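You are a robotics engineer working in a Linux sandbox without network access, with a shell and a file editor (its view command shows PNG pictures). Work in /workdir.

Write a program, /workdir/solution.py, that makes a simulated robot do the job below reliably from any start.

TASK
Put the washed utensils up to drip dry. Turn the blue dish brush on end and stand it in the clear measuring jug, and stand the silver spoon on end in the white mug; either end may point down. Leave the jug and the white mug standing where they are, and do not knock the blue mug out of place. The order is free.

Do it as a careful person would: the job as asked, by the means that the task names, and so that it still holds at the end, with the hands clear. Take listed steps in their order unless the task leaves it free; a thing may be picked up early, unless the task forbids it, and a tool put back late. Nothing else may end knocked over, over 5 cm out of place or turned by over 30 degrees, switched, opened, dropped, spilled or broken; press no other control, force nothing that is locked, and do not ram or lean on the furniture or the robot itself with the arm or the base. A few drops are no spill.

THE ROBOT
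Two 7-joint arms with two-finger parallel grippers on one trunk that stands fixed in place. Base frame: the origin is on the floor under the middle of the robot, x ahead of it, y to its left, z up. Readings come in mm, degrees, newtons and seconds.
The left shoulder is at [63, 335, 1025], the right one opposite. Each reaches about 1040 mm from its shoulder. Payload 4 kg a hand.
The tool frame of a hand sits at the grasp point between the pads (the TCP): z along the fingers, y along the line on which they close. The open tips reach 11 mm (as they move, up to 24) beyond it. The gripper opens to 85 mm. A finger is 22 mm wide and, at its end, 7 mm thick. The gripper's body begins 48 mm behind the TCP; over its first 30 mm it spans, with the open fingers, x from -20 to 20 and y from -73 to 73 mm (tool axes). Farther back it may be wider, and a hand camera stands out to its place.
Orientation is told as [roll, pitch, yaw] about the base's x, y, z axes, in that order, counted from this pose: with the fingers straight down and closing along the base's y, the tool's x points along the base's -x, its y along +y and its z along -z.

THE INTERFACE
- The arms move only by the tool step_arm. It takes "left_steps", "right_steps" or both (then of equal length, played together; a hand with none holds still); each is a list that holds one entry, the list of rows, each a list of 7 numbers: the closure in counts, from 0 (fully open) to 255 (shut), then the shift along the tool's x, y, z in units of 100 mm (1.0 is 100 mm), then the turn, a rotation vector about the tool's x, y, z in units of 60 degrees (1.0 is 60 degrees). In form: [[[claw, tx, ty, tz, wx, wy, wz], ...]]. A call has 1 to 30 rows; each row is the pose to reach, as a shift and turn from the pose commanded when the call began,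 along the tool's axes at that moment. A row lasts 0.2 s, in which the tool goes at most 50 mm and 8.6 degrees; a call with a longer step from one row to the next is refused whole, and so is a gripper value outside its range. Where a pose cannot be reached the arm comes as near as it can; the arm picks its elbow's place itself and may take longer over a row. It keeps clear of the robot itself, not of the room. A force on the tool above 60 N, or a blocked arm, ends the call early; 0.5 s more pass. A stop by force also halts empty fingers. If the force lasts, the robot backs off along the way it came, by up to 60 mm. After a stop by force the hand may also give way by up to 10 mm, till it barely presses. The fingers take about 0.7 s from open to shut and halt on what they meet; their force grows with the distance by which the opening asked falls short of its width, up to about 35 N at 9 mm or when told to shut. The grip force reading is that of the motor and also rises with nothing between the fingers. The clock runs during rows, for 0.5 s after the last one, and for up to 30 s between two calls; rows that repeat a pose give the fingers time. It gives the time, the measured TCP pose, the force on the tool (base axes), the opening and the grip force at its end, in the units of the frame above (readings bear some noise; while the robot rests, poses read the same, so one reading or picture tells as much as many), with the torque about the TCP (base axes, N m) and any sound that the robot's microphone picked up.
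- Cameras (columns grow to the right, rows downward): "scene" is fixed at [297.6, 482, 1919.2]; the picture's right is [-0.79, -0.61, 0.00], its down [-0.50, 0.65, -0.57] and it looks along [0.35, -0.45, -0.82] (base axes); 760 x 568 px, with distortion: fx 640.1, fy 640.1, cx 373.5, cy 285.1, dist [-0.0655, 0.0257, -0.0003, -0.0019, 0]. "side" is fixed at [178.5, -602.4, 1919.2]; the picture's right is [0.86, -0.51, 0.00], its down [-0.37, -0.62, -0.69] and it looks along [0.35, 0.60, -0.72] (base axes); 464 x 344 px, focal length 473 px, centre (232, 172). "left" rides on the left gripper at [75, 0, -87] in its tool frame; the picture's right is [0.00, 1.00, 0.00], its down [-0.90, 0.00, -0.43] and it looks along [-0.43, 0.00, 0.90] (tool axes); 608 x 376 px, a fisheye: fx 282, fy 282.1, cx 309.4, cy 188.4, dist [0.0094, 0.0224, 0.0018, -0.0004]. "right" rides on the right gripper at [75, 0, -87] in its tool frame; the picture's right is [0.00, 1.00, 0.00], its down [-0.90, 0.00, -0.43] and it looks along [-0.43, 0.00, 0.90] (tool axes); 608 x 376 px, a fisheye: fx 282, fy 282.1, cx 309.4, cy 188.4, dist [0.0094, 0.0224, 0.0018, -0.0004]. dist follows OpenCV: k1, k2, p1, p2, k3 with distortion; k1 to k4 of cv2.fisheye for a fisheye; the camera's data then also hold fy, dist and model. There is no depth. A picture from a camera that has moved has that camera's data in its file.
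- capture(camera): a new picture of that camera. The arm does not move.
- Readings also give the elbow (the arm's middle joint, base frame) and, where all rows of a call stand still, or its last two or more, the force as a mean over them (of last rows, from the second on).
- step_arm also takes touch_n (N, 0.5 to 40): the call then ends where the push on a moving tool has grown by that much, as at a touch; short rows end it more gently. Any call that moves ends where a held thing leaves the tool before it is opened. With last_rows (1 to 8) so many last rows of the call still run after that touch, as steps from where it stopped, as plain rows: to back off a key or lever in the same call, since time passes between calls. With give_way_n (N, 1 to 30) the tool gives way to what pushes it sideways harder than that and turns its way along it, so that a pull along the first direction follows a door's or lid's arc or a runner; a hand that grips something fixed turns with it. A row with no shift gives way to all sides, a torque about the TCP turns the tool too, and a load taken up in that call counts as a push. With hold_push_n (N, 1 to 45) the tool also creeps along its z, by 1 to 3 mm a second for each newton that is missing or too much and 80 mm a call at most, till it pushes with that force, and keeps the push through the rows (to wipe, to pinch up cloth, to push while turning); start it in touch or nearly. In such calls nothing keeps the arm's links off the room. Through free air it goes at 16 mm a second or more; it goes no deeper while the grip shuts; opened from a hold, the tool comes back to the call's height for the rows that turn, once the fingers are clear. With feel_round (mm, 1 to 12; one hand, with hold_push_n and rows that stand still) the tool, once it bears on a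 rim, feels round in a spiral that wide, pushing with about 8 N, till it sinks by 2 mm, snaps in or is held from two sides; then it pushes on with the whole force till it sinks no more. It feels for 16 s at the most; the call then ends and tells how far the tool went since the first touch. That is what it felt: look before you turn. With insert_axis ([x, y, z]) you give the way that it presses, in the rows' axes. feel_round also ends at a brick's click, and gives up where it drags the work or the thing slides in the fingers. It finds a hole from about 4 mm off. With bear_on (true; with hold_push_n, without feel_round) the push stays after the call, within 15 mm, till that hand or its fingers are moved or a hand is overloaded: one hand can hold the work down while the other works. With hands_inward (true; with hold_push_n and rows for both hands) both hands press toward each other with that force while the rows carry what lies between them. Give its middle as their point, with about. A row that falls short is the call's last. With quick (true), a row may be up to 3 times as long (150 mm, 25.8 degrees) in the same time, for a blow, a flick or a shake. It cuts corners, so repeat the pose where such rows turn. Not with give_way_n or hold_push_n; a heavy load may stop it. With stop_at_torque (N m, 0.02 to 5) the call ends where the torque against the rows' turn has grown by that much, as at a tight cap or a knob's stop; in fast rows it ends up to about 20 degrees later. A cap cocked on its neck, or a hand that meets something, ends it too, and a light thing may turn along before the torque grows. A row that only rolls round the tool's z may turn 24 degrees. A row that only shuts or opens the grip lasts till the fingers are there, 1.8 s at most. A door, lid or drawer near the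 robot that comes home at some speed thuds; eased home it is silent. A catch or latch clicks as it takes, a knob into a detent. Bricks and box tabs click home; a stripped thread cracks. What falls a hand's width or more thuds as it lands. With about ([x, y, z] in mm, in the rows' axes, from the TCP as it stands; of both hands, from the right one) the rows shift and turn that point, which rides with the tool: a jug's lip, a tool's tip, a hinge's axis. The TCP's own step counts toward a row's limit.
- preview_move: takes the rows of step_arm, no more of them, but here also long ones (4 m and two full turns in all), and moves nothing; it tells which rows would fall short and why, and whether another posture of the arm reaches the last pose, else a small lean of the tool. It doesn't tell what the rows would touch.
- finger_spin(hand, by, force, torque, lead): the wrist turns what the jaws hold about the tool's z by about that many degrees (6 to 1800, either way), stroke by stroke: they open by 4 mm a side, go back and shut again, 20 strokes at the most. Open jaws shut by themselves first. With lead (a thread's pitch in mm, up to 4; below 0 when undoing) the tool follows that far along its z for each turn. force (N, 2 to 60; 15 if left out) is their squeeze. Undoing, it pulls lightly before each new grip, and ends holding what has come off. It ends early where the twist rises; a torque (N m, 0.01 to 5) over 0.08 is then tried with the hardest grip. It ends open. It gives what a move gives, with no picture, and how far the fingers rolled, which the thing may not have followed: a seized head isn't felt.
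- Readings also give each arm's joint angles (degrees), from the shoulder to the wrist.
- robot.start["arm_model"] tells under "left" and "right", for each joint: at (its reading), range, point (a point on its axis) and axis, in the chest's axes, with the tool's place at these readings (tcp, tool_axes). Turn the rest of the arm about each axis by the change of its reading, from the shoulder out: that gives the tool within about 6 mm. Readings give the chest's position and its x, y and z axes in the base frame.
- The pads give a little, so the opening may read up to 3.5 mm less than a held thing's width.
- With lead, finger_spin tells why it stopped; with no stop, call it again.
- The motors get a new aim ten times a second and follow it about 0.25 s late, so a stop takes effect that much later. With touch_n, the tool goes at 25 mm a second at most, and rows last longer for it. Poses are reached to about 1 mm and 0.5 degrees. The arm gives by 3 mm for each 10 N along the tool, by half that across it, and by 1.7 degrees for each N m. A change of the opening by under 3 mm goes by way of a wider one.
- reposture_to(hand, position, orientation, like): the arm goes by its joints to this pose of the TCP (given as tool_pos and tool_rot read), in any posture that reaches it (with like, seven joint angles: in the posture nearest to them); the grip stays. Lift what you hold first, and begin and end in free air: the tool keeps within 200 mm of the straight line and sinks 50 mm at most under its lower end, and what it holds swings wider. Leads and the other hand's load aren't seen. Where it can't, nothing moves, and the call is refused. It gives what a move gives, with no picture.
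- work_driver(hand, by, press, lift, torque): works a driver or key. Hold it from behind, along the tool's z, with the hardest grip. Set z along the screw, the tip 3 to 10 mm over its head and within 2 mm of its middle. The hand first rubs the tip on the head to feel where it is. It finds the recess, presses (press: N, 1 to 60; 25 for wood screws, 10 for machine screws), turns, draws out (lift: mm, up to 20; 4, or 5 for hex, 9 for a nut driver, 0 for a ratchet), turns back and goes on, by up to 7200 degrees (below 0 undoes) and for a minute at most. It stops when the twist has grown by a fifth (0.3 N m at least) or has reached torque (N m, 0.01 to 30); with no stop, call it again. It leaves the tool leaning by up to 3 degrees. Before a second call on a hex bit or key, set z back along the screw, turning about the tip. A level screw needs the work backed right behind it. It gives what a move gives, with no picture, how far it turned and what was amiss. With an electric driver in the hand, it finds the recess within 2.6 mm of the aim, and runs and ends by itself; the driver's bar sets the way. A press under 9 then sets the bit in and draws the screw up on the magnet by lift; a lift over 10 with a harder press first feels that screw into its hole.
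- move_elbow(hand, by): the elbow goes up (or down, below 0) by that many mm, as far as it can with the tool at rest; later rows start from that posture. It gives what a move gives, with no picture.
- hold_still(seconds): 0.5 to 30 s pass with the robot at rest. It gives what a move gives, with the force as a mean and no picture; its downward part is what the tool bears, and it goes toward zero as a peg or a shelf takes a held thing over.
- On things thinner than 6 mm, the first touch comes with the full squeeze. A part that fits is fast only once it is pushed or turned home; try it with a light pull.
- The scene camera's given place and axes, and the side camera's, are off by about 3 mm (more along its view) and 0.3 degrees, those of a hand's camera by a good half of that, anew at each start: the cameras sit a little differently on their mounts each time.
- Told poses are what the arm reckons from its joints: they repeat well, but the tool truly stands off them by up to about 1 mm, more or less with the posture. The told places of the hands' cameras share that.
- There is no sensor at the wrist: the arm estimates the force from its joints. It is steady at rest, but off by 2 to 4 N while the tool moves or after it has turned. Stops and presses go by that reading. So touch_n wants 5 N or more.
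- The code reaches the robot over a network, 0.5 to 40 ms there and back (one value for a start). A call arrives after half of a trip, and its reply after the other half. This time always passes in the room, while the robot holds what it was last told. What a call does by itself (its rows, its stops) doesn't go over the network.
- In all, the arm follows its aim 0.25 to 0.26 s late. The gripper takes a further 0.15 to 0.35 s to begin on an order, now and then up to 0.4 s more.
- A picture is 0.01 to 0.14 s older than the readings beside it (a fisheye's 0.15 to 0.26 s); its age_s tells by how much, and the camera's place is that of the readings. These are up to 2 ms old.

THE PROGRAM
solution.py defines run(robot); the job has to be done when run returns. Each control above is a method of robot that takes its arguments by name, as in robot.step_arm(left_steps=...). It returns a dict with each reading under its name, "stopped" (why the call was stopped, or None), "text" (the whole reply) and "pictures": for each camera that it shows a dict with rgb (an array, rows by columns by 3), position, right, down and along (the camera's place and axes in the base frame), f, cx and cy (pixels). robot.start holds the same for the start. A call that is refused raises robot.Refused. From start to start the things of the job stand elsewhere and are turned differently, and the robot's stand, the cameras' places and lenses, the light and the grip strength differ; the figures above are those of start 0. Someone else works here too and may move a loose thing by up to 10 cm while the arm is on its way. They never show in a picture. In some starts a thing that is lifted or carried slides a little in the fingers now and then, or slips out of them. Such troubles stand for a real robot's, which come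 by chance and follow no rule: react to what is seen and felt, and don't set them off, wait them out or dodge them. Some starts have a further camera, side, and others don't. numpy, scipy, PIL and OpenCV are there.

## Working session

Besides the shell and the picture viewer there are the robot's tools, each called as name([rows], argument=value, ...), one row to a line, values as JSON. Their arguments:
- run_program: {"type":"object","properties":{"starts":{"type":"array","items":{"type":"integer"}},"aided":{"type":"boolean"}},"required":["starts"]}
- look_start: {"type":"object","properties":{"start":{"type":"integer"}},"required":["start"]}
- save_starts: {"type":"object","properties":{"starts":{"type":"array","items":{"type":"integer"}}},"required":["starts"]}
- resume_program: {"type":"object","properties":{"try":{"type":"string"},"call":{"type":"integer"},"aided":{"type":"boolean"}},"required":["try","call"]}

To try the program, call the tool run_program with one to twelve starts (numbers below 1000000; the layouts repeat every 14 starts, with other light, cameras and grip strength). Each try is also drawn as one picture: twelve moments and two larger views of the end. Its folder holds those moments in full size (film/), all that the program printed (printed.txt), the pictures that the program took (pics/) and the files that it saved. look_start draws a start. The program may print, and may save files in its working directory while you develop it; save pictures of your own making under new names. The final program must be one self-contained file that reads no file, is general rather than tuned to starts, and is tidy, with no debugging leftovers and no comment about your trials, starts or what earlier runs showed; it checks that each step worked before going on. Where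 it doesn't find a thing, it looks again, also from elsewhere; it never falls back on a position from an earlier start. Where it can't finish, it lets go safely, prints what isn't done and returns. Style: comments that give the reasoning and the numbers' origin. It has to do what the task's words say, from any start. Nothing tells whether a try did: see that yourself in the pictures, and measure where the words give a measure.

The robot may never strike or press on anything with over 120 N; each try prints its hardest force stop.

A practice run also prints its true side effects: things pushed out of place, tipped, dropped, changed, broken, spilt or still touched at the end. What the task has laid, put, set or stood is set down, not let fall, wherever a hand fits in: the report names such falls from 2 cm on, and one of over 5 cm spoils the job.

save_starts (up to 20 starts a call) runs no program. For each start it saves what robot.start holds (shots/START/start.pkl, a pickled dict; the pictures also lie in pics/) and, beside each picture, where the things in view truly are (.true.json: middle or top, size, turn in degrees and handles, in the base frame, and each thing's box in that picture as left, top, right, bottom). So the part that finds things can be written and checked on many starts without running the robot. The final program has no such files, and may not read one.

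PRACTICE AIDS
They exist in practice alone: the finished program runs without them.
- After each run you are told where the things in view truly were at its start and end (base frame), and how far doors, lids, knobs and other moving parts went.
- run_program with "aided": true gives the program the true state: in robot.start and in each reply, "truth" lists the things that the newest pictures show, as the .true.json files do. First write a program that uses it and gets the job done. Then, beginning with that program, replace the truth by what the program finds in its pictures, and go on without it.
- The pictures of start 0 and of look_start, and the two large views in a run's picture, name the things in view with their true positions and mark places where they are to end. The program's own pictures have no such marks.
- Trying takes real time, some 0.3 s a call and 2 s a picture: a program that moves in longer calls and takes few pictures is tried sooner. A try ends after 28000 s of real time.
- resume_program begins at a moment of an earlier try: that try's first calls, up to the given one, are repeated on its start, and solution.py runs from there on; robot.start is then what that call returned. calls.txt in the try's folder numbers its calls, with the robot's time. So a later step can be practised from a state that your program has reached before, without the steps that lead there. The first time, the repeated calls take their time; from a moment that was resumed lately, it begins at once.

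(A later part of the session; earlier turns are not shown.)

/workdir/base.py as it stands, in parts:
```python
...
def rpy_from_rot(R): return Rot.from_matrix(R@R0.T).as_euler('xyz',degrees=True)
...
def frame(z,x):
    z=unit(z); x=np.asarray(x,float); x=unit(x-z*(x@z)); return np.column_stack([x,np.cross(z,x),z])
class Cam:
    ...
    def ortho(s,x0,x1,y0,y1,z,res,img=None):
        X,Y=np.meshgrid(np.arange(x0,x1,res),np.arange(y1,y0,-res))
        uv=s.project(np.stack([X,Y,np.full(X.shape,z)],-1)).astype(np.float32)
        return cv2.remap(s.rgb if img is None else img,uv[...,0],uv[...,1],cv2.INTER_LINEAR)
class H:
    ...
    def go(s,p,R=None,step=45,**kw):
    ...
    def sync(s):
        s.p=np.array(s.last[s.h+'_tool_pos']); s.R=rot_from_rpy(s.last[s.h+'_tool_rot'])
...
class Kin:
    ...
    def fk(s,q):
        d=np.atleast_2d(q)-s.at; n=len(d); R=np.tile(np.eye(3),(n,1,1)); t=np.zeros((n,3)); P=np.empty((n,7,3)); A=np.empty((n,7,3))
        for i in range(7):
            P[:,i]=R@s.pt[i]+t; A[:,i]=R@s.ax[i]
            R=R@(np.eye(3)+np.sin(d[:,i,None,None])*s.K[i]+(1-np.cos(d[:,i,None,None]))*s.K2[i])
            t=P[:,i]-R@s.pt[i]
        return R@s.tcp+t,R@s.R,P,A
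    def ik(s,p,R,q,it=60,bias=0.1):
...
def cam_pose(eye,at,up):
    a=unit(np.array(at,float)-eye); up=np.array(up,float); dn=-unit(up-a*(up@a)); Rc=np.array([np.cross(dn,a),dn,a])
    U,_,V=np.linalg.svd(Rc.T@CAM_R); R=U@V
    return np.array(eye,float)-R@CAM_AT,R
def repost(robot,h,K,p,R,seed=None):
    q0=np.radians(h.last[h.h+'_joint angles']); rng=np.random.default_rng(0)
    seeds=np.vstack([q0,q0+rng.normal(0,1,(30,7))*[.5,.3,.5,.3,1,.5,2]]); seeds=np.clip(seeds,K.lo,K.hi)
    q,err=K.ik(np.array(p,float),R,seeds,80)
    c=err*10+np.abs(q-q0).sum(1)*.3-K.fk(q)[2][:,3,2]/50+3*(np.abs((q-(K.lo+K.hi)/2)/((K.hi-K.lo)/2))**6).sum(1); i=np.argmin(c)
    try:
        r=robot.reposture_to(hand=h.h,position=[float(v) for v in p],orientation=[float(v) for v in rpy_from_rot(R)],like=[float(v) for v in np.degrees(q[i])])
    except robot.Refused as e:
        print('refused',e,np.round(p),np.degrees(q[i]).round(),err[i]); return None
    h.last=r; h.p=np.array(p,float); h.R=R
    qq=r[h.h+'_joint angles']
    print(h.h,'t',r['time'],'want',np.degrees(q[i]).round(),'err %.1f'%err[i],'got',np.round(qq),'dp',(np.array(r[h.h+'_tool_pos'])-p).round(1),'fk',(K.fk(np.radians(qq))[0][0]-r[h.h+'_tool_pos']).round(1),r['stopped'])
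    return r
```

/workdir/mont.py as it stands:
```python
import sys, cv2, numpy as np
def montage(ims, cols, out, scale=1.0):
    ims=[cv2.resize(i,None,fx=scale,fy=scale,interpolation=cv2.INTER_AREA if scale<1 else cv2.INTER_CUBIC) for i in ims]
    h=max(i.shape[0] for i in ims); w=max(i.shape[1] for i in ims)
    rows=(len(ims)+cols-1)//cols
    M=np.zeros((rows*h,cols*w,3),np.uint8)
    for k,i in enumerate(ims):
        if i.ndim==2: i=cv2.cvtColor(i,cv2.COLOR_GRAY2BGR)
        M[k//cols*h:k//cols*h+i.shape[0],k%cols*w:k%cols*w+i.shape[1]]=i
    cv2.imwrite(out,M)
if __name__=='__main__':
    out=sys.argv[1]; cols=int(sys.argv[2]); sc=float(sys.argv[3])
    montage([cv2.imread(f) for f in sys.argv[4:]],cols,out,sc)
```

View /workdir/v/a.png

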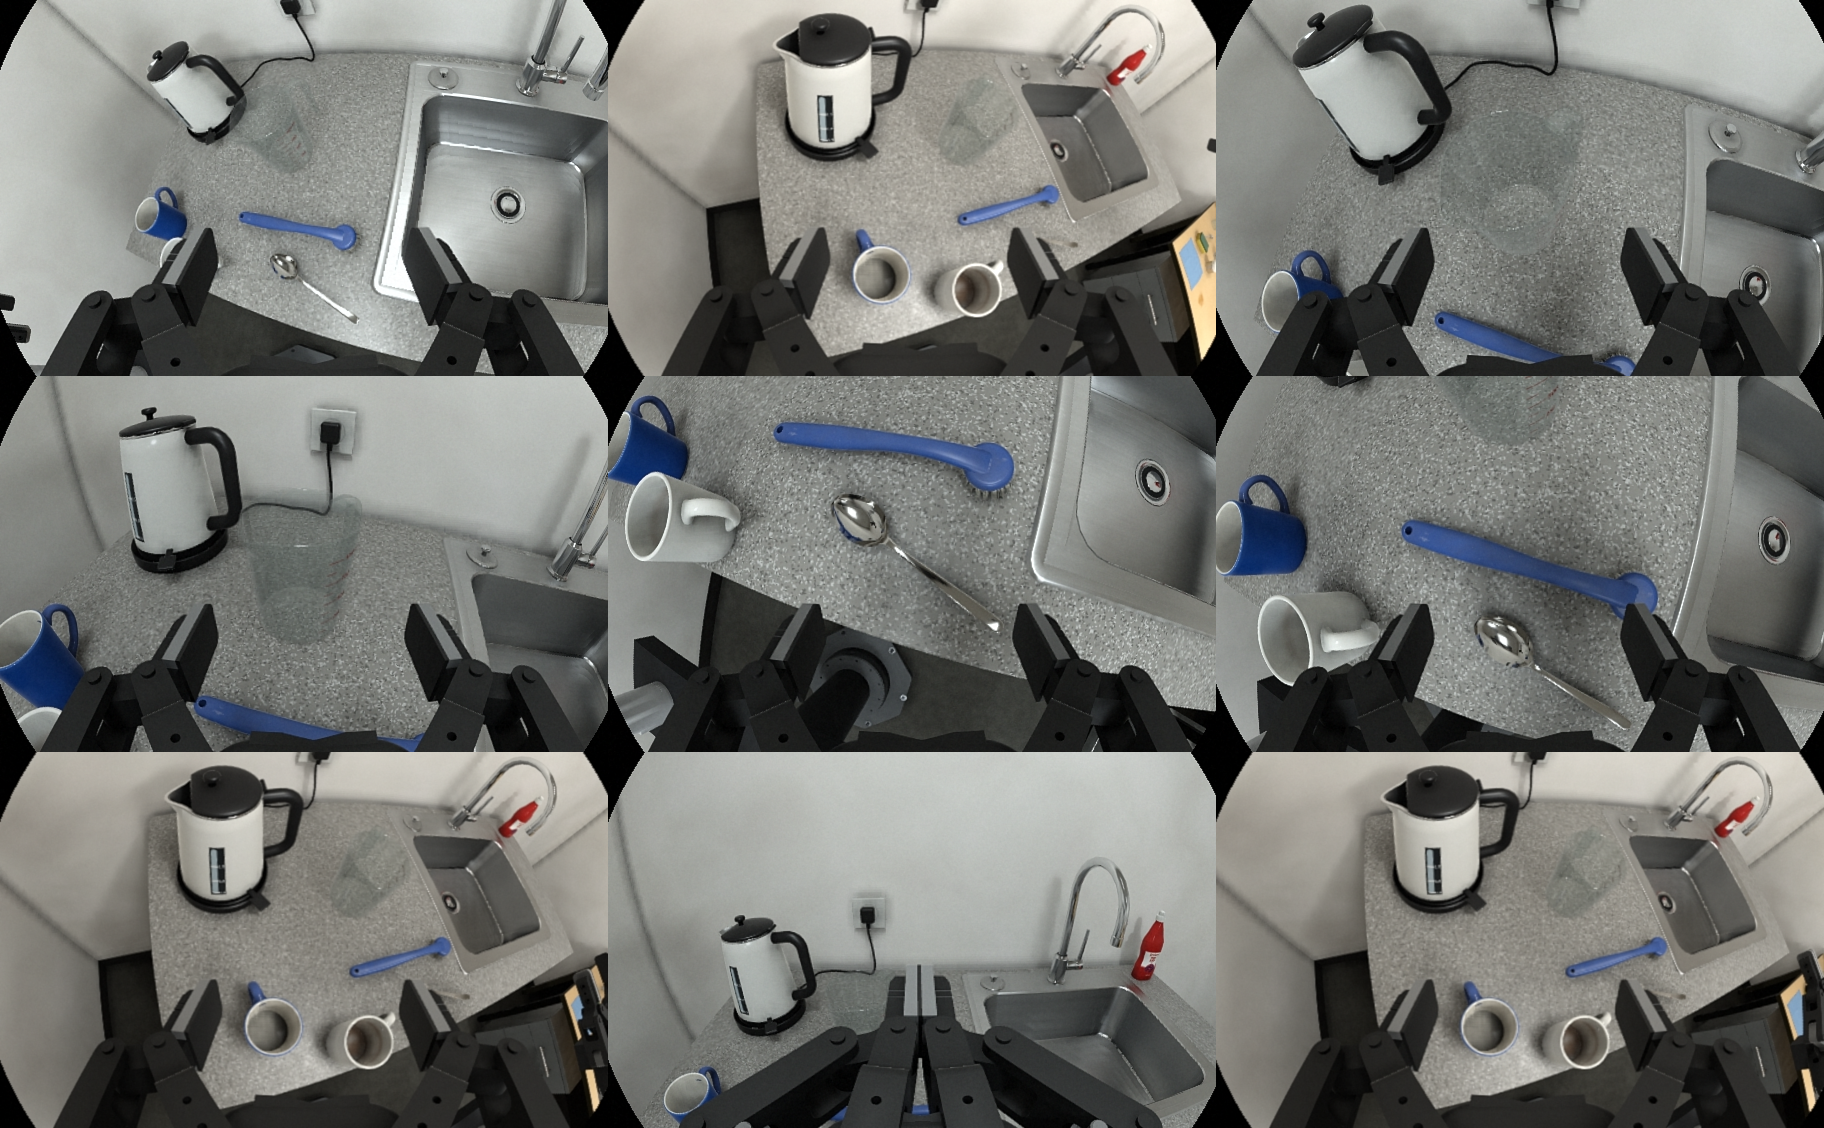

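save_starts(starts=[20,21,22,23,24,25,26,27,28,29,30,31,32,33,34,35,36,37,38,39])

```text
shots/20: start.pkl, pics/000_scene.true.json, pics/000_right.true.json, pics/000_left.true.json, pics/000_side.true.json
shots/21: start.pkl, pics/000_scene.true.json, pics/000_right.true.json, pics/000_left.true.json, pics/000_side.true.json
shots/22: start.pkl, pics/000_scene.true.json, pics/000_right.true.json, pics/000_left.true.json, pics/000_side.true.json
shots/23: start.pkl, pics/000_scene.true.json, pics/000_right.true.json, pics/000_left.true.json, pics/000_side.true.json
shots/24: start.pkl, pics/000_scene.true.json, pics/000_right.true.json, pics/000_left.true.json, pics/000_side.true.json
shots/25: start.pkl, pics/000_scene.true.json, pics/000_right.true.json, pics/000_left.true.json, pics/000_side.true.json
shots/26: start.pkl, pics/000_scene.true.json, pics/000_right.true.json, pics/000_left.true.json, pics/000_side.true.json
shots/27: start.pkl, pics/000_scene.true.json, pics/000_right.true.json, pics/000_left.true.json, pics/000_side.true.json
shots/28: start.pkl, pics/000_scene.true.json, pics/000_right.true.json, pics/000_left.true.json, pics/000_side.true.json
shots/29: start.pkl, pics/000_scene.true.json, pics/000_right.true.json, pics/000_left.true.json, pics/000_side.true.json
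shots/30: start.pkl, pics/000_scene.true.json, pics/000_right.true.json, pics/000_left.true.json, pics/000_side.true.json
shots/31: start.pkl, pics/000_scene.true.json, pics/000_right.true.json, pics/000_left.true.json, pics/000_side.true.json
shots/32: start.pkl, pics/000_scene.true.json, pics/000_right.true.json, pics/000_left.true.json, pics/000_side.true.json
shots/33: start.pkl, pics/000_scene.true.json, pics/000_right.true.json, pics/000_left.true.json, pics/000_side.true.json
shots/34: start.pkl, pics/000_scene.true.json, pics/000_right.true.json, pics/000_left.true.json, pics/000_side.true.json
shots/35: start.pkl, pics/000_scene.true.json, pics/000_right.true.json, pics/000_left.true.json, pics/000_side.true.json
shots/36: start.pkl, pics/000_scene.true.json, pics/000_right.true.json, pics/000_left.true.json, pics/000_side.true.json
shots/37: start.pkl, pics/000_scene.true.json, pics/000_right.true.json, pics/000_left.true.json, pics/000_side.true.json
shots/38: start.pkl, pics/000_scene.true.json, pics/000_right.true.json, pics/000_left.true.json, pics/000_side.true.json
shots/39: start.pkl, pics/000_scene.true.json, pics/000_right.true.json, pics/000_left.true.json, pics/000_side.true.json
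```

save_starts(starts=[40,41,42,43,44,45,46,47,48,49,50,51,52,53,54,55,65,79,93,107])

```text
shots/40: start.pkl, pics/000_scene.true.json, pics/000_right.true.json, pics/000_left.true.json, pics/000_side.true.json
shots/41: start.pkl, pics/000_scene.true.json, pics/000_right.true.json, pics/000_left.true.json, pics/000_side.true.json
shots/42: start.pkl, pics/000_scene.true.json, pics/000_right.true.json, pics/000_left.true.json, pics/000_side.true.json
shots/43: start.pkl, pics/000_scene.true.json, pics/000_right.true.json, pics/000_left.true.json, pics/000_side.true.json
shots/44: start.pkl, pics/000_scene.true.json, pics/000_right.true.json, pics/000_left.true.json, pics/000_side.true.json
shots/45: start.pkl, pics/000_scene.true.json, pics/000_right.true.json, pics/000_left.true.json, pics/000_side.true.json
shots/46: start.pkl, pics/000_scene.true.json, pics/000_right.true.json, pics/000_left.true.json, pics/000_side.true.json
shots/47: start.pkl, pics/000_scene.true.json, pics/000_right.true.json, pics/000_left.true.json, pics/000_side.true.json
shots/48: start.pkl, pics/000_scene.true.json, pics/000_right.true.json, pics/000_left.true.json, pics/000_side.true.json
shots/49: start.pkl, pics/000_scene.true.json, pics/000_right.true.json, pics/000_left.true.json, pics/000_side.true.json
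shots/50: start.pkl, pics/000_scene.true.json, pics/000_right.true.json, pics/000_left.true.json, pics/000_side.true.json
shots/51: start.pkl, pics/000_scene.true.json, pics/000_right.true.json, pics/000_left.true.json, pics/000_side.true.json
shots/52: start.pkl, pics/000_scene.true.json, pics/000_right.true.json, pics/000_left.true.json, pics/000_side.true.json
shots/53: start.pkl, pics/000_scene.true.json, pics/000_right.true.json, pics/000_left.true.json, pics/000_side.true.json
shots/54: start.pkl, pics/000_scene.true.json, pics/000_right.true.json, pics/000_left.true.json, pics/000_side.true.json
shots/55: start.pkl, pics/000_scene.true.json, pics/000_right.true.json, pics/000_left.true.json, pics/000_side.true.json
shots/65: start.pkl, pics/000_scene.true.json, pics/000_right.true.json, pics/000_left.true.json, pics/000_side.true.json
shots/79: start.pkl, pics/000_scene.true.json, pics/000_right.true.json, pics/000_left.true.json, pics/000_side.true.json
shots/93: start.pkl, pics/000_scene.true.json, pics/000_right.true.json, pics/000_left.true.json, pics/000_side.true.json
shots/107: start.pkl, pics/000_scene.true.json, pics/000_right.true.json, pics/000_left.true.json, pics/000_side.true.json
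```

```bash
cd /workdir; cat > t1.py <<'E'
import pickle,json,glob,os,cv2,numpy as np
from mont import montage
ims=[]
ids=sorted(int(d) for d in os.listdir('shots'))
for i in ids:
    s=pickle.load(open(f'shots/{i}/start.pkl','rb')); p=s['pictures']['scene']
    T={t['name']:t for t in json.load(open(f'shots/{i}/pics/000_scene.true.json'))['things']}
    print(i,'side' in s['pictures'],p['rgb'].shape[:2],round(p['f']),s['pictures']['left']['rgb'].shape[:2],s['pictures']['left']['f'],[k[:2] for k in T],T['dish brush']['centre'] if 'dish brush' in T else None,end=' | ' if i%2==0 else '\n')
    if 'measuring jug' not in T or len(ims)>=60: continue
    b=T['measuring jug']['box']; c=((b[0]+b[2])/2,(b[1]+b[3])/2)
    im=cv2.getRectSubPix(p['rgb'],(180,180),c)
    l=np.log(cv2.GaussianBlur(im.astype(np.float32),(0,0),1.5)+5); g=l[...,1]-l[...,0]*.7-l[...,2]*.3; g-=np.median(g)
    ims+= [im[...,::-1].copy(),np.clip(128+g*2000,0,255).astype(np.uint8)]
montage(ims,10,'v/a.png')
E
python3 t1.py
```

```text
0 True (568, 760) 640 (376, 608) 282.0 ['di', 'me', 'sp', 'mu'] [774.0, -145.0, 930.0] | 1 True (568, 760) 660 (376, 608) 282.0 ['di', 'me', 'sp', 'mu'] [639.0, -120.0, 930.0]
2 True (568, 760) 591 (376, 608) 282.0 ['di', 'me', 'sp', 'mu'] [648.0, 58.0, 930.0] | 3 True (568, 760) 569 (376, 608) 282.0 ['di', 'me', 'sp', 'mu'] [616.0, -120.0, 930.0]
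4 True (568, 760) 583 (376, 608) 282.0 ['di', 'me', 'sp', 'mu'] [662.0, -77.0, 930.0] | 5 True (568, 760) 656 (376, 608) 282.0 ['di', 'me', 'sp', 'mu'] [646.0, -9.0, 930.0]
6 True (568, 760) 562 (376, 608) 282.0 ['di', 'me', 'sp', 'mu'] [680.0, -39.0, 930.0] | 7 True (568, 760) 588 (376, 608) 282.0 ['di', 'me', 'sp', 'mu'] [641.0, -120.0, 930.0]
8 True (568, 760) 615 (376, 608) 282.0 ['di', 'me', 'sp', 'mu'] [754.0, -107.0, 930.0] | 9 True (568, 760) 477 (376, 608) 282.0 ['di', 'me', 'sp', 'mu', 'ke', 'ke', 'ke', 'ke'] [567.0, 377.0, 930.0]
10 True (568, 760) 611 (376, 608) 282.0 ['di', 'me', 'sp', 'mu'] [612.0, -20.0, 930.0] | 11 True (568, 760) 585 (376, 608) 282.0 ['di', 'me', 'sp', 'mu'] [680.0, -28.0, 930.0]
12 True (568, 760) 609 (376, 608) 282.0 ['di', 'me', 'sp', 'mu'] [686.0, -133.0, 931.0] | 13 True (568, 760) 563 (376, 608) 282.0 ['di', 'me', 'sp', 'mu'] [680.0, 22.0, 930.0]
14 True (568, 760) 721 (376, 608) 282.0 ['di', 'me', 'sp', 'mu'] [774.0, -145.0, 930.0] | 15 True (568, 760) 593 (376, 608) 282.0 ['di', 'me', 'sp', 'mu'] [639.0, -120.0, 930.0]
16 True (568, 760) 644 (376, 608) 282.0 ['di', 'me', 'sp', 'mu'] [648.0, 58.0, 930.0] | 17 True (568, 760) 546 (376, 608) 282.0 ['di', 'me', 'sp', 'mu'] [616.0, -120.0, 930.0]
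18 True (568, 760) 666 (376, 608) 282.0 ['di', 'me', 'sp', 'mu'] [662.0, -77.0, 930.0] | 19 True (568, 760) 686 (376, 608) 282.0 ['di', 'me', 'sp', 'mu'] [646.0, -9.0, 930.0]
20 True (568, 760) 597 (376, 608) 282.0 ['di', 'me', 'sp', 'mu'] [680.0, -39.0, 930.0] | 21 True (568, 760) 556 (376, 608) 282.0 ['di', 'me', 'sp', 'mu'] [641.0, -120.0, 930.0]
22 True (568, 760) 721 (376, 608) 282.0 ['di', 'me', 'sp', 'mu'] [754.0, -107.0, 930.0] | 23 True (568, 760) 463 (376, 608) 282.0 ['di', 'me', 'sp', 'mu', 'ke', 'ke', 'ke', 'ke'] [567.0, 377.0, 930.0]
24 True (568, 760) 614 (376, 608) 282.0 ['di', 'me', 'sp', 'mu'] [612.0, -20.0, 930.0] | 25 True (568, 760) 669 (376, 608) 282.0 ['di', 'me', 'sp', 'mu'] [680.0, -28.0, 930.0]
26 True (568, 760) 503 (376, 608) 282.0 ['di', 'me', 'sp', 'mu'] [686.0, -133.0, 931.0] | 27 True (568, 760) 547 (376, 608) 282.0 ['di', 'me', 'sp', 'mu'] [680.0, 22.0, 930.0]
28 True (568, 760) 721 (376, 608) 282.0 ['di', 'me', 'sp', 'mu'] [774.0, -145.0, 930.0] | 29 True (568, 760) 636 (376, 608) 282.0 ['di', 'me', 'sp', 'mu'] [639.0, -120.0, 930.0]
30 True (568, 760) 597 (376, 608) 282.0 ['di', 'me', 'sp', 'mu'] [648.0, 58.0, 930.0] | 31 True (568, 760) 596 (376, 608) 282.0 ['di', 'me', 'sp', 'mu'] [616.0, -120.0, 930.0]
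32 True (568, 760) 554 (376, 608) 282.0 ['di', 'me', 'sp', 'mu'] [662.0, -77.0, 930.0] | 33 True (568, 760) 577 (376, 608) 282.0 ['di', 'me', 'sp', 'mu'] [646.0, -9.0, 930.0]
34 True (568, 760) 573 (376, 608) 282.0 ['di', 'me', 'sp', 'mu'] [680.0, -39.0, 930.0] | 35 True (568, 760) 544 (376, 608) 282.0 ['di', 'me', 'sp', 'mu'] [641.0, -120.0, 930.0]
36 True (568, 760) 721 (376, 608) 282.0 ['di', 'me', 'sp', 'mu'] [754.0, -107.0, 930.0] | 37 True (568, 760) 534 (376, 608) 282.0 ['di', 'me', 'sp', 'mu', 'ke', 'ke', 'ke', 'ke'] [567.0, 377.0, 930.0]
38 True (568, 760) 532 (376, 608) 282.0 ['di', 'me', 'sp', 'mu'] [612.0, -20.0, 930.0] | 39 True (568, 760) 537 (376, 608) 282.0 ['di', 'me', 'sp', 'mu'] [680.0, -28.0, 930.0]
40 True (568, 760) 547 (376, 608) 282.0 ['di', 'me', 'sp', 'mu'] [686.0, -133.0, 931.0] | 41 True (568, 760) 512 (376, 608) 282.0 ['di', 'me', 'sp', 'mu'] [680.0, 22.0, 930.0]
42 True (568, 760) 630 (376, 608) 282.0 ['di', 'me', 'sp', 'mu'] [774.0, -145.0, 930.0] | 43 True (568, 760) 646 (376, 608) 282.0 ['di', 'me', 'sp', 'mu'] [639.0, -120.0, 930.0]
44 True (568, 760) 597 (376, 608) 282.0 ['di', 'me', 'sp', 'mu'] [648.0, 58.0, 930.0] | 45 True (568, 760) 560 (376, 608) 282.0 ['di', 'me', 'sp', 'mu'] [616.0, -120.0, 930.0]
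46 True (568, 760) 561 (376, 608) 282.0 ['di', 'me', 'sp', 'mu'] [662.0, -77.0, 930.0] | 47 True (568, 760) 610 (376, 608) 282.0 ['di', 'me', 'sp', 'mu'] [646.0, -9.0, 930.0]
48 True (568, 760) 569 (376, 608) 282.0 ['di', 'me', 'sp', 'mu'] [680.0, -39.0, 930.0] | 49 True (568, 760) 561 (376, 608) 282.0 ['di', 'me', 'sp', 'mu'] [641.0, -120.0, 930.0]
50 True (568, 760) 588 (376, 608) 282.0 ['di', 'me', 'sp', 'mu'] [754.0, -107.0, 930.0] | 51 True (568, 760) 492 (376, 608) 282.0 ['di', 'me', 'sp', 'mu', 'ke', 'ke', 'ke', 'ke'] [567.0, 377.0, 930.0]
52 True (568, 760) 721 (376, 608) 282.0 ['di', 'me', 'sp', 'mu'] [612.0, -20.0, 930.0] | 53 True (568, 760) 585 (376, 608) 282.0 ['di', 'me', 'sp', 'mu'] [680.0, -28.0, 930.0]
54 True (568, 760) 521 (376, 608) 282.0 ['di', 'me', 'sp', 'mu'] [686.0, -133.0, 931.0] | 55 True (568, 760) 565 (376, 608) 282.0 ['di', 'me', 'sp', 'mu'] [680.0, 22.0, 930.0]
65 True (568, 760) 671 (376, 608) 282.0 ['di', 'me', 'sp', 'mu', 'ke', 'ke', 'ke', 'ke'] [567.0, 377.0, 930.0]
79 True (568, 760) 721 (376, 608) 282.0 ['di', 'me', 'sp', 'mu', 'ke', 'ke', 'ke', 'ke'] [567.0, 377.0, 930.0]
93 True (568, 760) 473 (376, 608) 282.0 ['di', 'me', 'sp', 'mu', 'ke', 'ke', 'ke', 'ke'] [567.0, 377.0, 930.0]
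107 True (568, 760) 474 (376, 608) 282.0 ['di', 'me', 'sp', 'mu', 'ke', 'ke', 'ke', 'ke'] [567.0, 377.0, 930.0]
```

View /workdir/v/a.png

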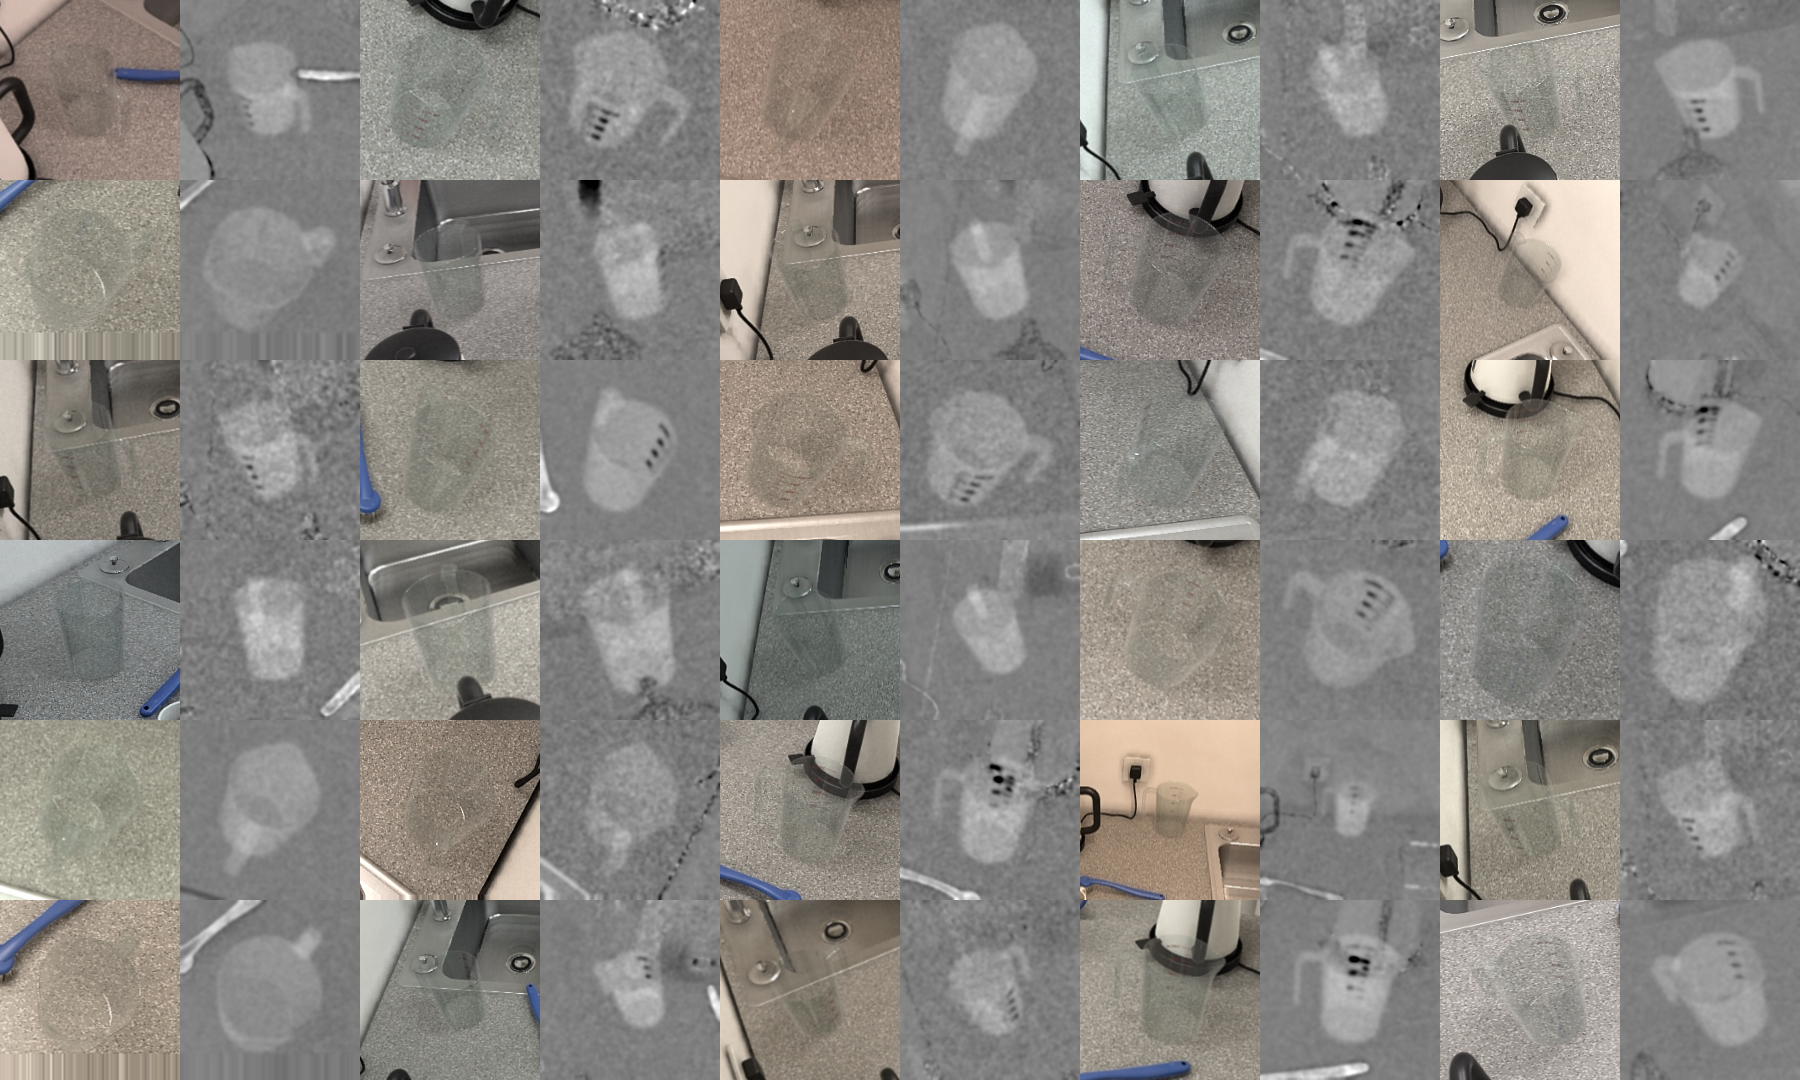

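```bash
cd /workdir; ls; cat > t2.py <<'E'
from base import *
from mont import montage
import json
ims=[]
for i,c in [(3,'scene'),(14,'scene'),(9,'scene'),(10,'scene')]:
    s=pickle.load(open(f'shots/{i}/start.pkl','rb')); cam=Cam(s['pictures'][c])
    x0,x1,y0,y1=(100,1400,0,900) if i==9 else (300,1200,-1000,600)
    o=cam.ortho(x0,x1,y0,y1,910,2.)[...,::-1].copy()
    for x in range(x0,x1,100):
        cv2.line(o,((x-x0)//2,0),((x-x0)//2,2000),(0,255,0),1) if x%200==0 else 0; cv2.putText(o,str(x),((x-x0)//2,12),0,.35,(0,0,255))
    for y in range(y0,y1,100):
        cv2.line(o,(0,(y1-y)//2),(2000,(y1-y)//2),(0,255,0),1) if y%200==0 else 0; cv2.putText(o,str(y),(0,(y1-y)//2),0,.35,(0,0,255))
    if i==9: o=cv2.rotate(o,cv2.ROTATE_90_CLOCKWISE)
    ims.append(o)
montage(ims,4,'v/a.png')
E
python3 t2.py
```

```text
base.py
mont.py
pics
runs
shots
solution.py
start0
t1.py
v
```

View /workdir/v/a.png

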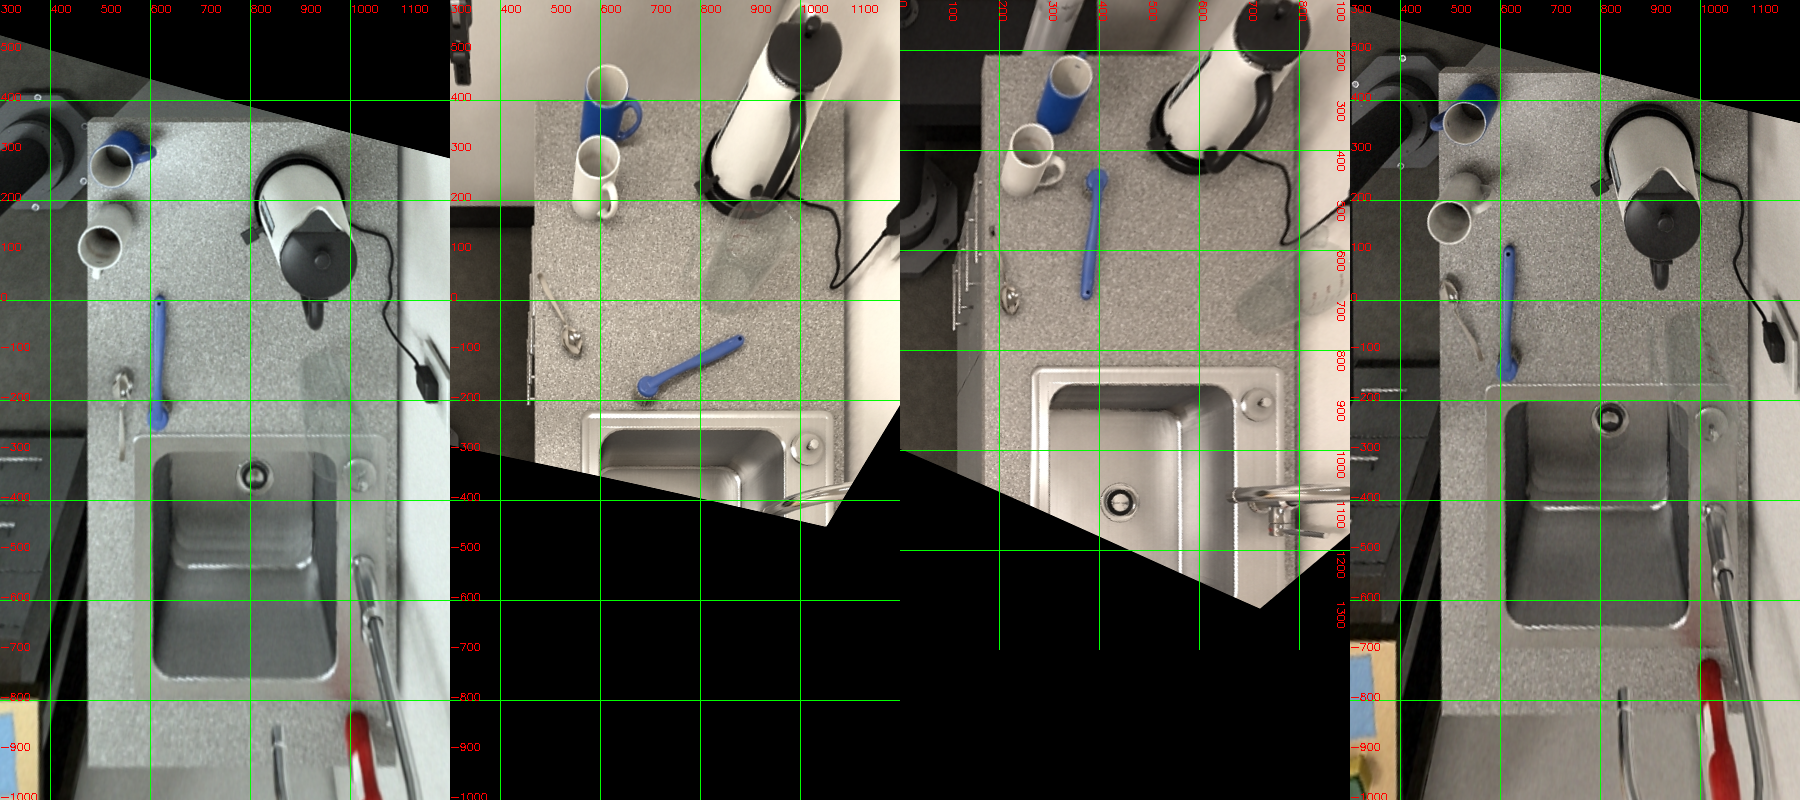

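```bash
cd /workdir; cat base.py > solution.py; cat >> solution.py <<'E'
def run(robot):
    L=H(robot,'left'); Rr=H(robot,'right'); KL=Kin(robot.start,'left'); KR=Kin(robot.start,'right')
    out=[]
    def cap(c):
        r=robot.capture(camera=c); out.append((r['pictures'][c],Rr.p.copy(),Rr.R.copy()))
    repost(robot,Rr,KR,[560,-250,1100],frame([0,0,-1],[1,0,0]))
    repost(robot,L,KL,*cam_pose([500,200,1230],[560,-250,1200],[0,0,1])); cap('left')
    Rr.go(Rr.p,frame([0,0,-1],[0,-1,0])); cap('left')
    Rr.claw=150; r=Rr.go(Rr.p); print(r['right_gripper_width']); cap('left')
    pickle.dump(out,open('hand.pkl','wb'))
    repost(robot,Rr,KR,[720,-220,1000],frame([.2,0,-1],[1,0,0]))
    for tilt,claw in [(0,0),(0,100),(0,150),(0,200),(0,255),(20,150),(35,150)]:
        a=np.radians(tilt); Rr.claw=claw
        Rr.go([730,-220,960],frame([np.sin(a),0,-np.cos(a)],[1,0,0])); r=Rr.go(Rr.p)
        r=Rr.go([730,-220,915],step=3,touch_n=5)
        print(tilt,claw,r['right_gripper_width'],r['right_tool_pos'],r['right_contact_force'],r['stopped'],r['time'])
    print(r['text'])
    Rr.go([730,-220,1000])
E
```

```text
(no output)
```

run_program(starts=[1], aided=true)

```text
start 1: the program ran to its end; ended at 55 s after 30 calls; force stops 0; side effects: none; picture: runs/007_start1/film.png
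truly, at the start (base frame, mm): dish brush middle [639.0, -120.0, 930.0], turned -90.0 degrees; measuring jug middle [808.0, -64.0, 982.0], turned -28.0 degrees; spoon middle [544.0, -182.0, 919.0], turned 69.0 degrees; mug middle [523.0, 36.0, 957.0], turned -69.0 degrees; mug middle [595.0, 183.0, 957.0], turned 9.0 degrees
truly, at the end (base frame, mm): dish brush middle [708.0, -53.0, 930.0], turned -94.0 degrees; measuring jug middle [808.0, -64.0, 982.0], turned -28.0 degrees; spoon middle [544.0, -182.0, 919.0], turned 69.0 degrees; mug middle [523.0, 36.0, 957.0], turned -69.0 degrees; mug middle [595.0, 183.0, 957.0], turned 9.0 degrees; plug middle [1014.0, -353.0, 926.0], turned -90.0 degrees; kettle switch middle [794.0, 142.0, 948.0], turned to 0.0 degrees (shut 0.0, open 14.0); top sink unit drawer middle [718.0, 87.0, 779.0], slid to 0.0 (shut 0.0, open 475.0); kettle base plug middle [1085.0, -30.0, 1080.0], turned -90.0 degrees; kettle middle [890.0, 166.0, 1024.0], turned -90.0 degrees; tap spout middle [942.0, -543.0, 1182.0], turned to 0.0 degrees (shut 0.0, open 60.0); kettle base cord middle [1049.0, 53.0, 937.0]
truly, parts that move: kettle switch turns from 0 (shut) to 14 (open) degrees: 0 at the start, 0 to 0 on the way, 0 at the end; top sink unit drawer slides from 0 (shut) to 475 (open) mm: 0 at the start, 0 to 0 on the way, 0 at the end; tap spout turns from 0 (shut) to 60 (open) degrees: 0 at the start, 0 to 0 on the way, 0 at the end; second sink unit drawer slides from 0 (shut) to 475 (open) mm: 0 at the start, 0 to 0 on the way, 0 at the end
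5 -0.5] fk [-0.4 -0.4 -0.3] None
0 0 85.2 [729.8, -219.7, 920.9] [-1.4, -0.4, 2.4] stopped in row 15 (right hand): the force on the tool changed by as much as was asked; the commanded pose now lies on the row's line, as far along as the tool got 24.3
0 100 52.4 [730.6, -220.0, 930.3] [-1.3, -0.7, 0.3] stopped in row 13 (right hand): the force on the tool changed by as much as was asked; the commanded pose now lies on the row's line, as far along as the tool got 29.4
0 150 35.2 [729.5, -220.6, 932.9] [-1.2, 0.6, 0.5] stopped in row 12 (right hand): the force on the tool changed by as much as was asked; the commanded pose now lies on the row's line, as far along as the tool got 34.3
0 200 18.4 [730.0, -219.9, 933.9] [-0.7, 0.1, 0.9] stopped in row 11 (right hand): the force on the tool changed by as much as was asked; the commanded pose now lies on the row's line, as far along as the tool got 39.0
0 255 0.0 [730.2, -220.0, 933.6] [0.1, 0.2, 0.0] stopped in row 12 (right hand): the force on the tool changed by as much as was asked; the commanded pose now lies on the row's line, as far along as the tool got 43.9
20 150 34.8 [729.8, -219.9, 935.3] [-0.5, -0.8, 1.3] stopped in row 12 (right hand): the force on the tool changed by as much as was asked; the commanded pose now lies on the row's line, as far along as the tool got 48.8
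35 150 34.8 [730.2, -220.0, 934.8] [0.1, -0.1, 1.1] stopped in row 12 (right hand): the force on the tool changed by as much as was asked; the commanded pose now lies on the row's line, as far along as the tool got 53.6
time: 53.6
left_tool_pos: [365.7, 87.9, 1245.9]
left_tool_rot: [0.0, 0.0, 0.0]
left_contact_force: [-0.1, -0.6, 2.5]
left_wrist_torque: [0.16, -0.05, 0.08]
left_gripper_width: 85.2
left_finger_force: 0.0
left_joint angles: [35.2, 14.0, -4.7, 53.2, 1.2, 112.9, 140.8]
left_elbow: [145.9, 276.0, 1432.9]
right_tool_pos: [730.2, -220.0, 934.8]
right_tool_rot: [-0.1, 35.1, -179.8]
right_contact_force: [0.1, -0.1, 1.1]
right_wrist_torque: [0.15, 0.09, 0.06]
right_gripper_width: 34.8
right_finger_force: 0.0
right_joint angles: [23.0, 36.1, 17.2, 89.4, -9.0, 21.2, -4.6]
right_elbow: [291.7, -237.9, 1363.9]
right joints allow a turn about the tool's z of: [210.0, -240.0]
chest position: [-0.1, 0.0, 1024.7]
chest axes: [[1.0, 0.0, 0.0], [0.0, 1.0, 0.0], [0.0, 0.0, 1.0]]
stopped in row 12 (right hand): the force on the tool changed by as much as was asked; the commanded pose now lies on the row's line, as far along as the tool got
```

```bash
cd /workdir; head -5 runs/007_start1/printed.txt | cut -c1-250; ls runs/007_start1 runs/007_start1/film; cat runs/007_start1/calls.txt | head -5; ls *.pkl runs/007_start1/*.pkl
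```

```text
right t 8.9 want [10. 27.  2. 61. -1. 92. -8.] err 0.0 got [10. 27.  2. 61. -1. 92. -8.] dp [ 0.4 -0.2  0. ] fk [-0.1  0.3  0.1] None
refused it found no way there; nothing moved [ 514.   92. 1193.] [-28.  44. -31. 111. -93.  89. 152.] 5.291140987298716e-13
35.6
right t 18.5 want [16. 45. 14. 49. -9. 75. -5.] err 0.0 got [16. 45. 14. 49. -9. 76. -5.] dp [-0.1  0.5 -0.5] fk [-0.4 -0.4 -0.3] None
0 0 85.2 [729.8, -219.7, 920.9] [-1.4, -0.4, 2.4] stopped in row 15 (right hand): the force on the tool changed by as much as was asked; the commanded pose now lies on the row's line, as far along as the tool got 24.3
runs/007_start1:
calls.txt
film
film.png
hand.pkl
pics
printed.txt
solution.py

runs/007_start1/film:
00_0s.png
01_9s.png
02_18s.png
03_18s.png
04_24s.png
05_29s.png
06_36s.png
07_41s.png
08_49s.png
09_49s.png
10_55s.png
11_55s.png
1 8.9 s reposture_to
2 9.0 s capture
3 11.9 s step_arm
4 11.9 s capture
5 13.3 s step_arm
runs/007_start1/hand.pklls: cannot access '*.pkl': No such file or directory
```

```bash
cd /workdir; python3 - <<'E'
s=open('base.py').read()
s=s.replace("""    try:
        r=robot.reposture_to(""","""    try:
        n=int(np.ceil(np.abs(q[i]-q0)[:6].max()/.7))
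        for k in range(1,n):
            qk=q0+(q[i]-q0)*k/n; t,Rt,_,_=K.fk(qk)
            r=robot.reposture_to(hand=h.h,position=t[0].tolist(),orientation=rpy_from_rot(Rt[0]).tolist(),like=np.degrees(qk).tolist()); h.last=r; h.sync()
        r=robot.reposture_to(""")
open('base.py','w').write(s)
E
cat base.py > solution.py; cat >> solution.py <<'E'
def run(robot):
    L=H(robot,'left'); Rr=H(robot,'right'); KL=Kin(robot.start,'left'); KR=Kin(robot.start,'right')
    out=[]
    def cap(c):
        r=robot.capture(camera=c); out.append((r['pictures'][c],Rr.p.copy(),Rr.R.copy()))
    repost(robot,Rr,KR,[560,-250,1100],frame([0,0,-1],[1,0,0]))
    repost(robot,L,KL,*cam_pose([500,250,1260],[560,-250,1230],[0,0,1])); cap('left')
    Rr.go(Rr.p,frame([0,0,-1],[0,-1,0])); cap('left')
    Rr.claw=150; r=Rr.go(Rr.p); print(r['right_gripper_width']); cap('left')
    pickle.dump(out,open('hand.pkl','wb'))
E
```

```text
(no output)
```

run_program(starts=[3])

```text
start 3: the program ran to its end; ended at 17 s after 9 calls; force stops 0; side effects: none; picture: runs/008_start3/film.png
truly, at the start (base frame, mm): dish brush middle [616.0, -120.0, 930.0], turned -90.0 degrees; measuring jug middle [946.0, -172.0, 982.0], turned -64.0 degrees; spoon middle [541.0, -235.0, 919.0], turned 88.0 degrees; mug middle [519.0, 133.0, 957.0], turned -102.0 degrees; mug middle [561.0, 300.0, 957.0], turned 10.0 degrees
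truly, at the end (base frame, mm): dish brush middle [616.0, -120.0, 930.0], turned -90.0 degrees; measuring jug middle [946.0, -172.0, 982.0], turned -64.0 degrees; spoon middle [541.0, -235.0, 919.0], turned 88.0 degrees; mug middle [519.0, 133.0, 957.0], turned -102.0 degrees; mug middle [561.0, 300.0, 957.0], turned 10.0 degrees
right t 8.7 want [10. 27.  1. 61. -1. 92. -8.] err 0.0 got [10. 27.  2. 61. -1. 92. -8.] dp [ 0.1 -0.2 -0.3] fk [ 0.4 -0.2  0.2] None
refused it found no way there; nothing moved [ 513.  142. 1223.] [-38.  43. -38. 108. -87.  88. 143.] 3.9232103857933285e-13
35.6
```

```bash
cd /workdir; cat runs/008_start3/calls.txt; cat > t2.py <<'E'
from base import *
from mont import montage
import json
ims=[]
for i,c in [(1,'left'),(3,'left'),(2,'left'),(10,'left'),(9,'scene'),(9,'left')]:
    s=pickle.load(open(f'shots/{i}/start.pkl','rb')); cam=Cam(s['pictures'][c])
    x0,x1,y0,y1=(-800,700,-400,1100)
    o=cam.ortho(x0,x1,y0,y1,0,4.)[...,::-1].copy(); o=cv2.convertScaleAbs(o,alpha=1.5)
    for x in range(x0,x1,200):
        cv2.line(o,((x-x0)//4,0),((x-x0)//4,2000),(0,255,0),1); cv2.putText(o,str(x),((x-x0)//4,12),0,.35,(0,0,255))
    for y in range(y0,y1,200):
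        cv2.line(o,(0,(y1-y)//4),(2000,(y1-y)//4),(0,255,0),1); cv2.putText(o,str(y),(0,(y1-y)//4),0,.35,(0,0,255))
    ims.append(o)
montage(ims,3,'v/a.png')
E
python3 t2.py
```

```text
1 8.7 s reposture_to
2 10.9 s reposture_to
3 13.0 s reposture_to
4 13.1 s capture
5 16.0 s step_arm
6 16.0 s capture
7 17.3 s step_arm
8 17.3 s capture
```

View /workdir/v/a.png

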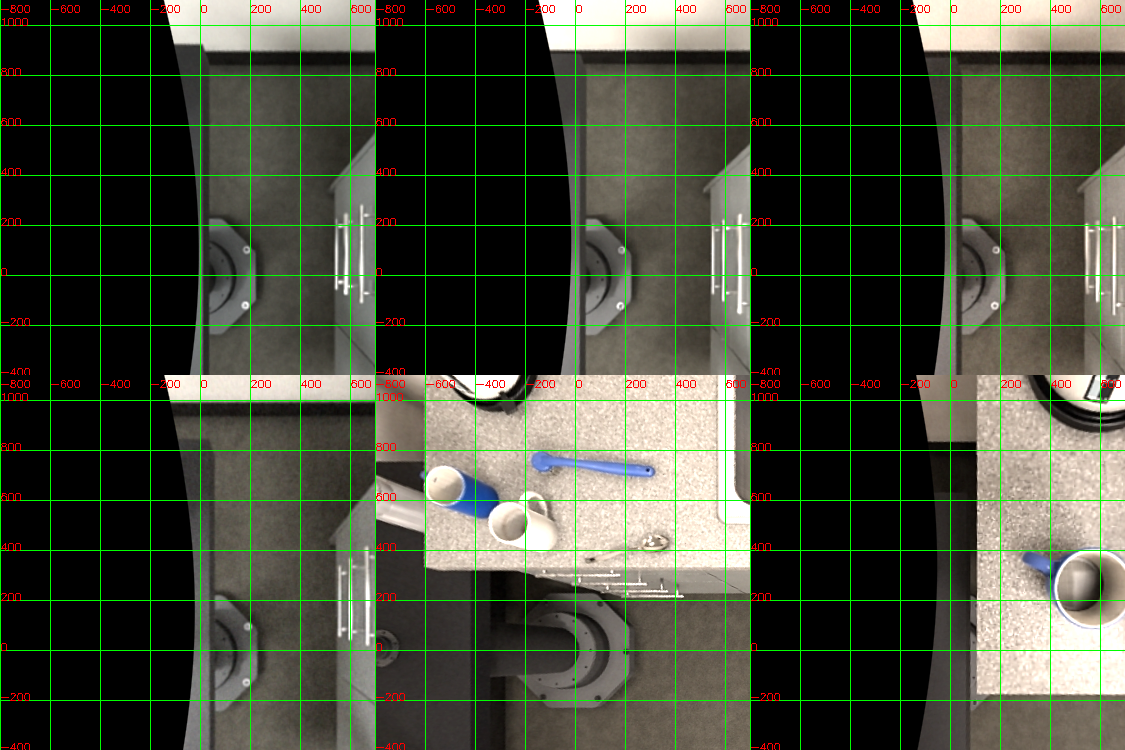

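```bash
cd /workdir; cat base.py > solution.py; cat >> solution.py <<'E'
def run(robot):
    L=H(robot,'left'); Rr=H(robot,'right'); KL=Kin(robot.start,'left'); KR=Kin(robot.start,'right')
    out=[]
    def cap(c):
        r=robot.capture(camera=c); out.append((r['pictures'][c],Rr.p.copy(),Rr.R.copy()))
    def pred(K,h,p,R):
        q=np.radians(h.last[h.h+'_joint angles']); w=Rot.from_matrix(h.R.T@R).as_rotvec()
        for s in np.linspace(0,1,31)[1:]:
            q,e=K.ik(h.p+(p-h.p)*s,h.R@Rot.from_rotvec(w*s).as_matrix(),q,4,0)
        r=h.go(p,R); print('pred',np.degrees(q[0]).round(),'%.1f'%e[0],'got',np.round(r[h.h+'_joint angles']),'elbow',K.fk(q)[2][0,3].round(),np.round(r[h.h+'_elbow']),r['time'],r['stopped'],[k for k in r if 'reach' in k])
    repost(robot,Rr,KR,[560,-250,1100],frame([0,0,-1],[1,0,0]))
    p,R=cam_pose([500,250,1260],[560,-250,1230],[0,0,1])
    repost(robot,L,KL,p,R)
    d=L.R.T@(p-L.p); w=Rot.from_matrix(L.R.T@R).as_rotvec(degrees=True)
    print(robot.preview_move(left_steps=[[[0,*(d/100).tolist(),*(w/60).tolist()]]])['text'])
    pred(KL,L,p,R)
    cap('left')
    Rr.go(Rr.p,frame([0,0,-1],[0,-1,0])); cap('left')
    Rr.claw=150; r=Rr.go(Rr.p); print(r['right_gripper_width']); cap('left')
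    pickle.dump(out,open('hand.pkl','wb'))
    pred(KL,L,np.array([450,400,1200.]),frame([1,-.3,-1],[1,0,1]))
    pred(KR,Rr,np.array([600,-200,1050.]),frame([0,.4,-1],[0,1,0]))
    pred(KR,Rr,np.array([850,-100,1250.]),frame([1,.3,-.4],[0,0,-1]))
    pred(KR,Rr,np.array([600,-200,1050.]),frame([0,.4,-1],[0,1,0]))
    pred(KR,Rr,np.array([540,80,1200.]),frame([.3,1,-.4],[0,0,-1]))
    pred(KR,Rr,np.array([540,-200,1050.]),frame([0,-.4,-1],[0,-1,0]))
    pred(KR,Rr,np.array([540,80,1200.]),frame([1,.4,-.6],[0,0,-1]))
E
```

```text
(no output)
```

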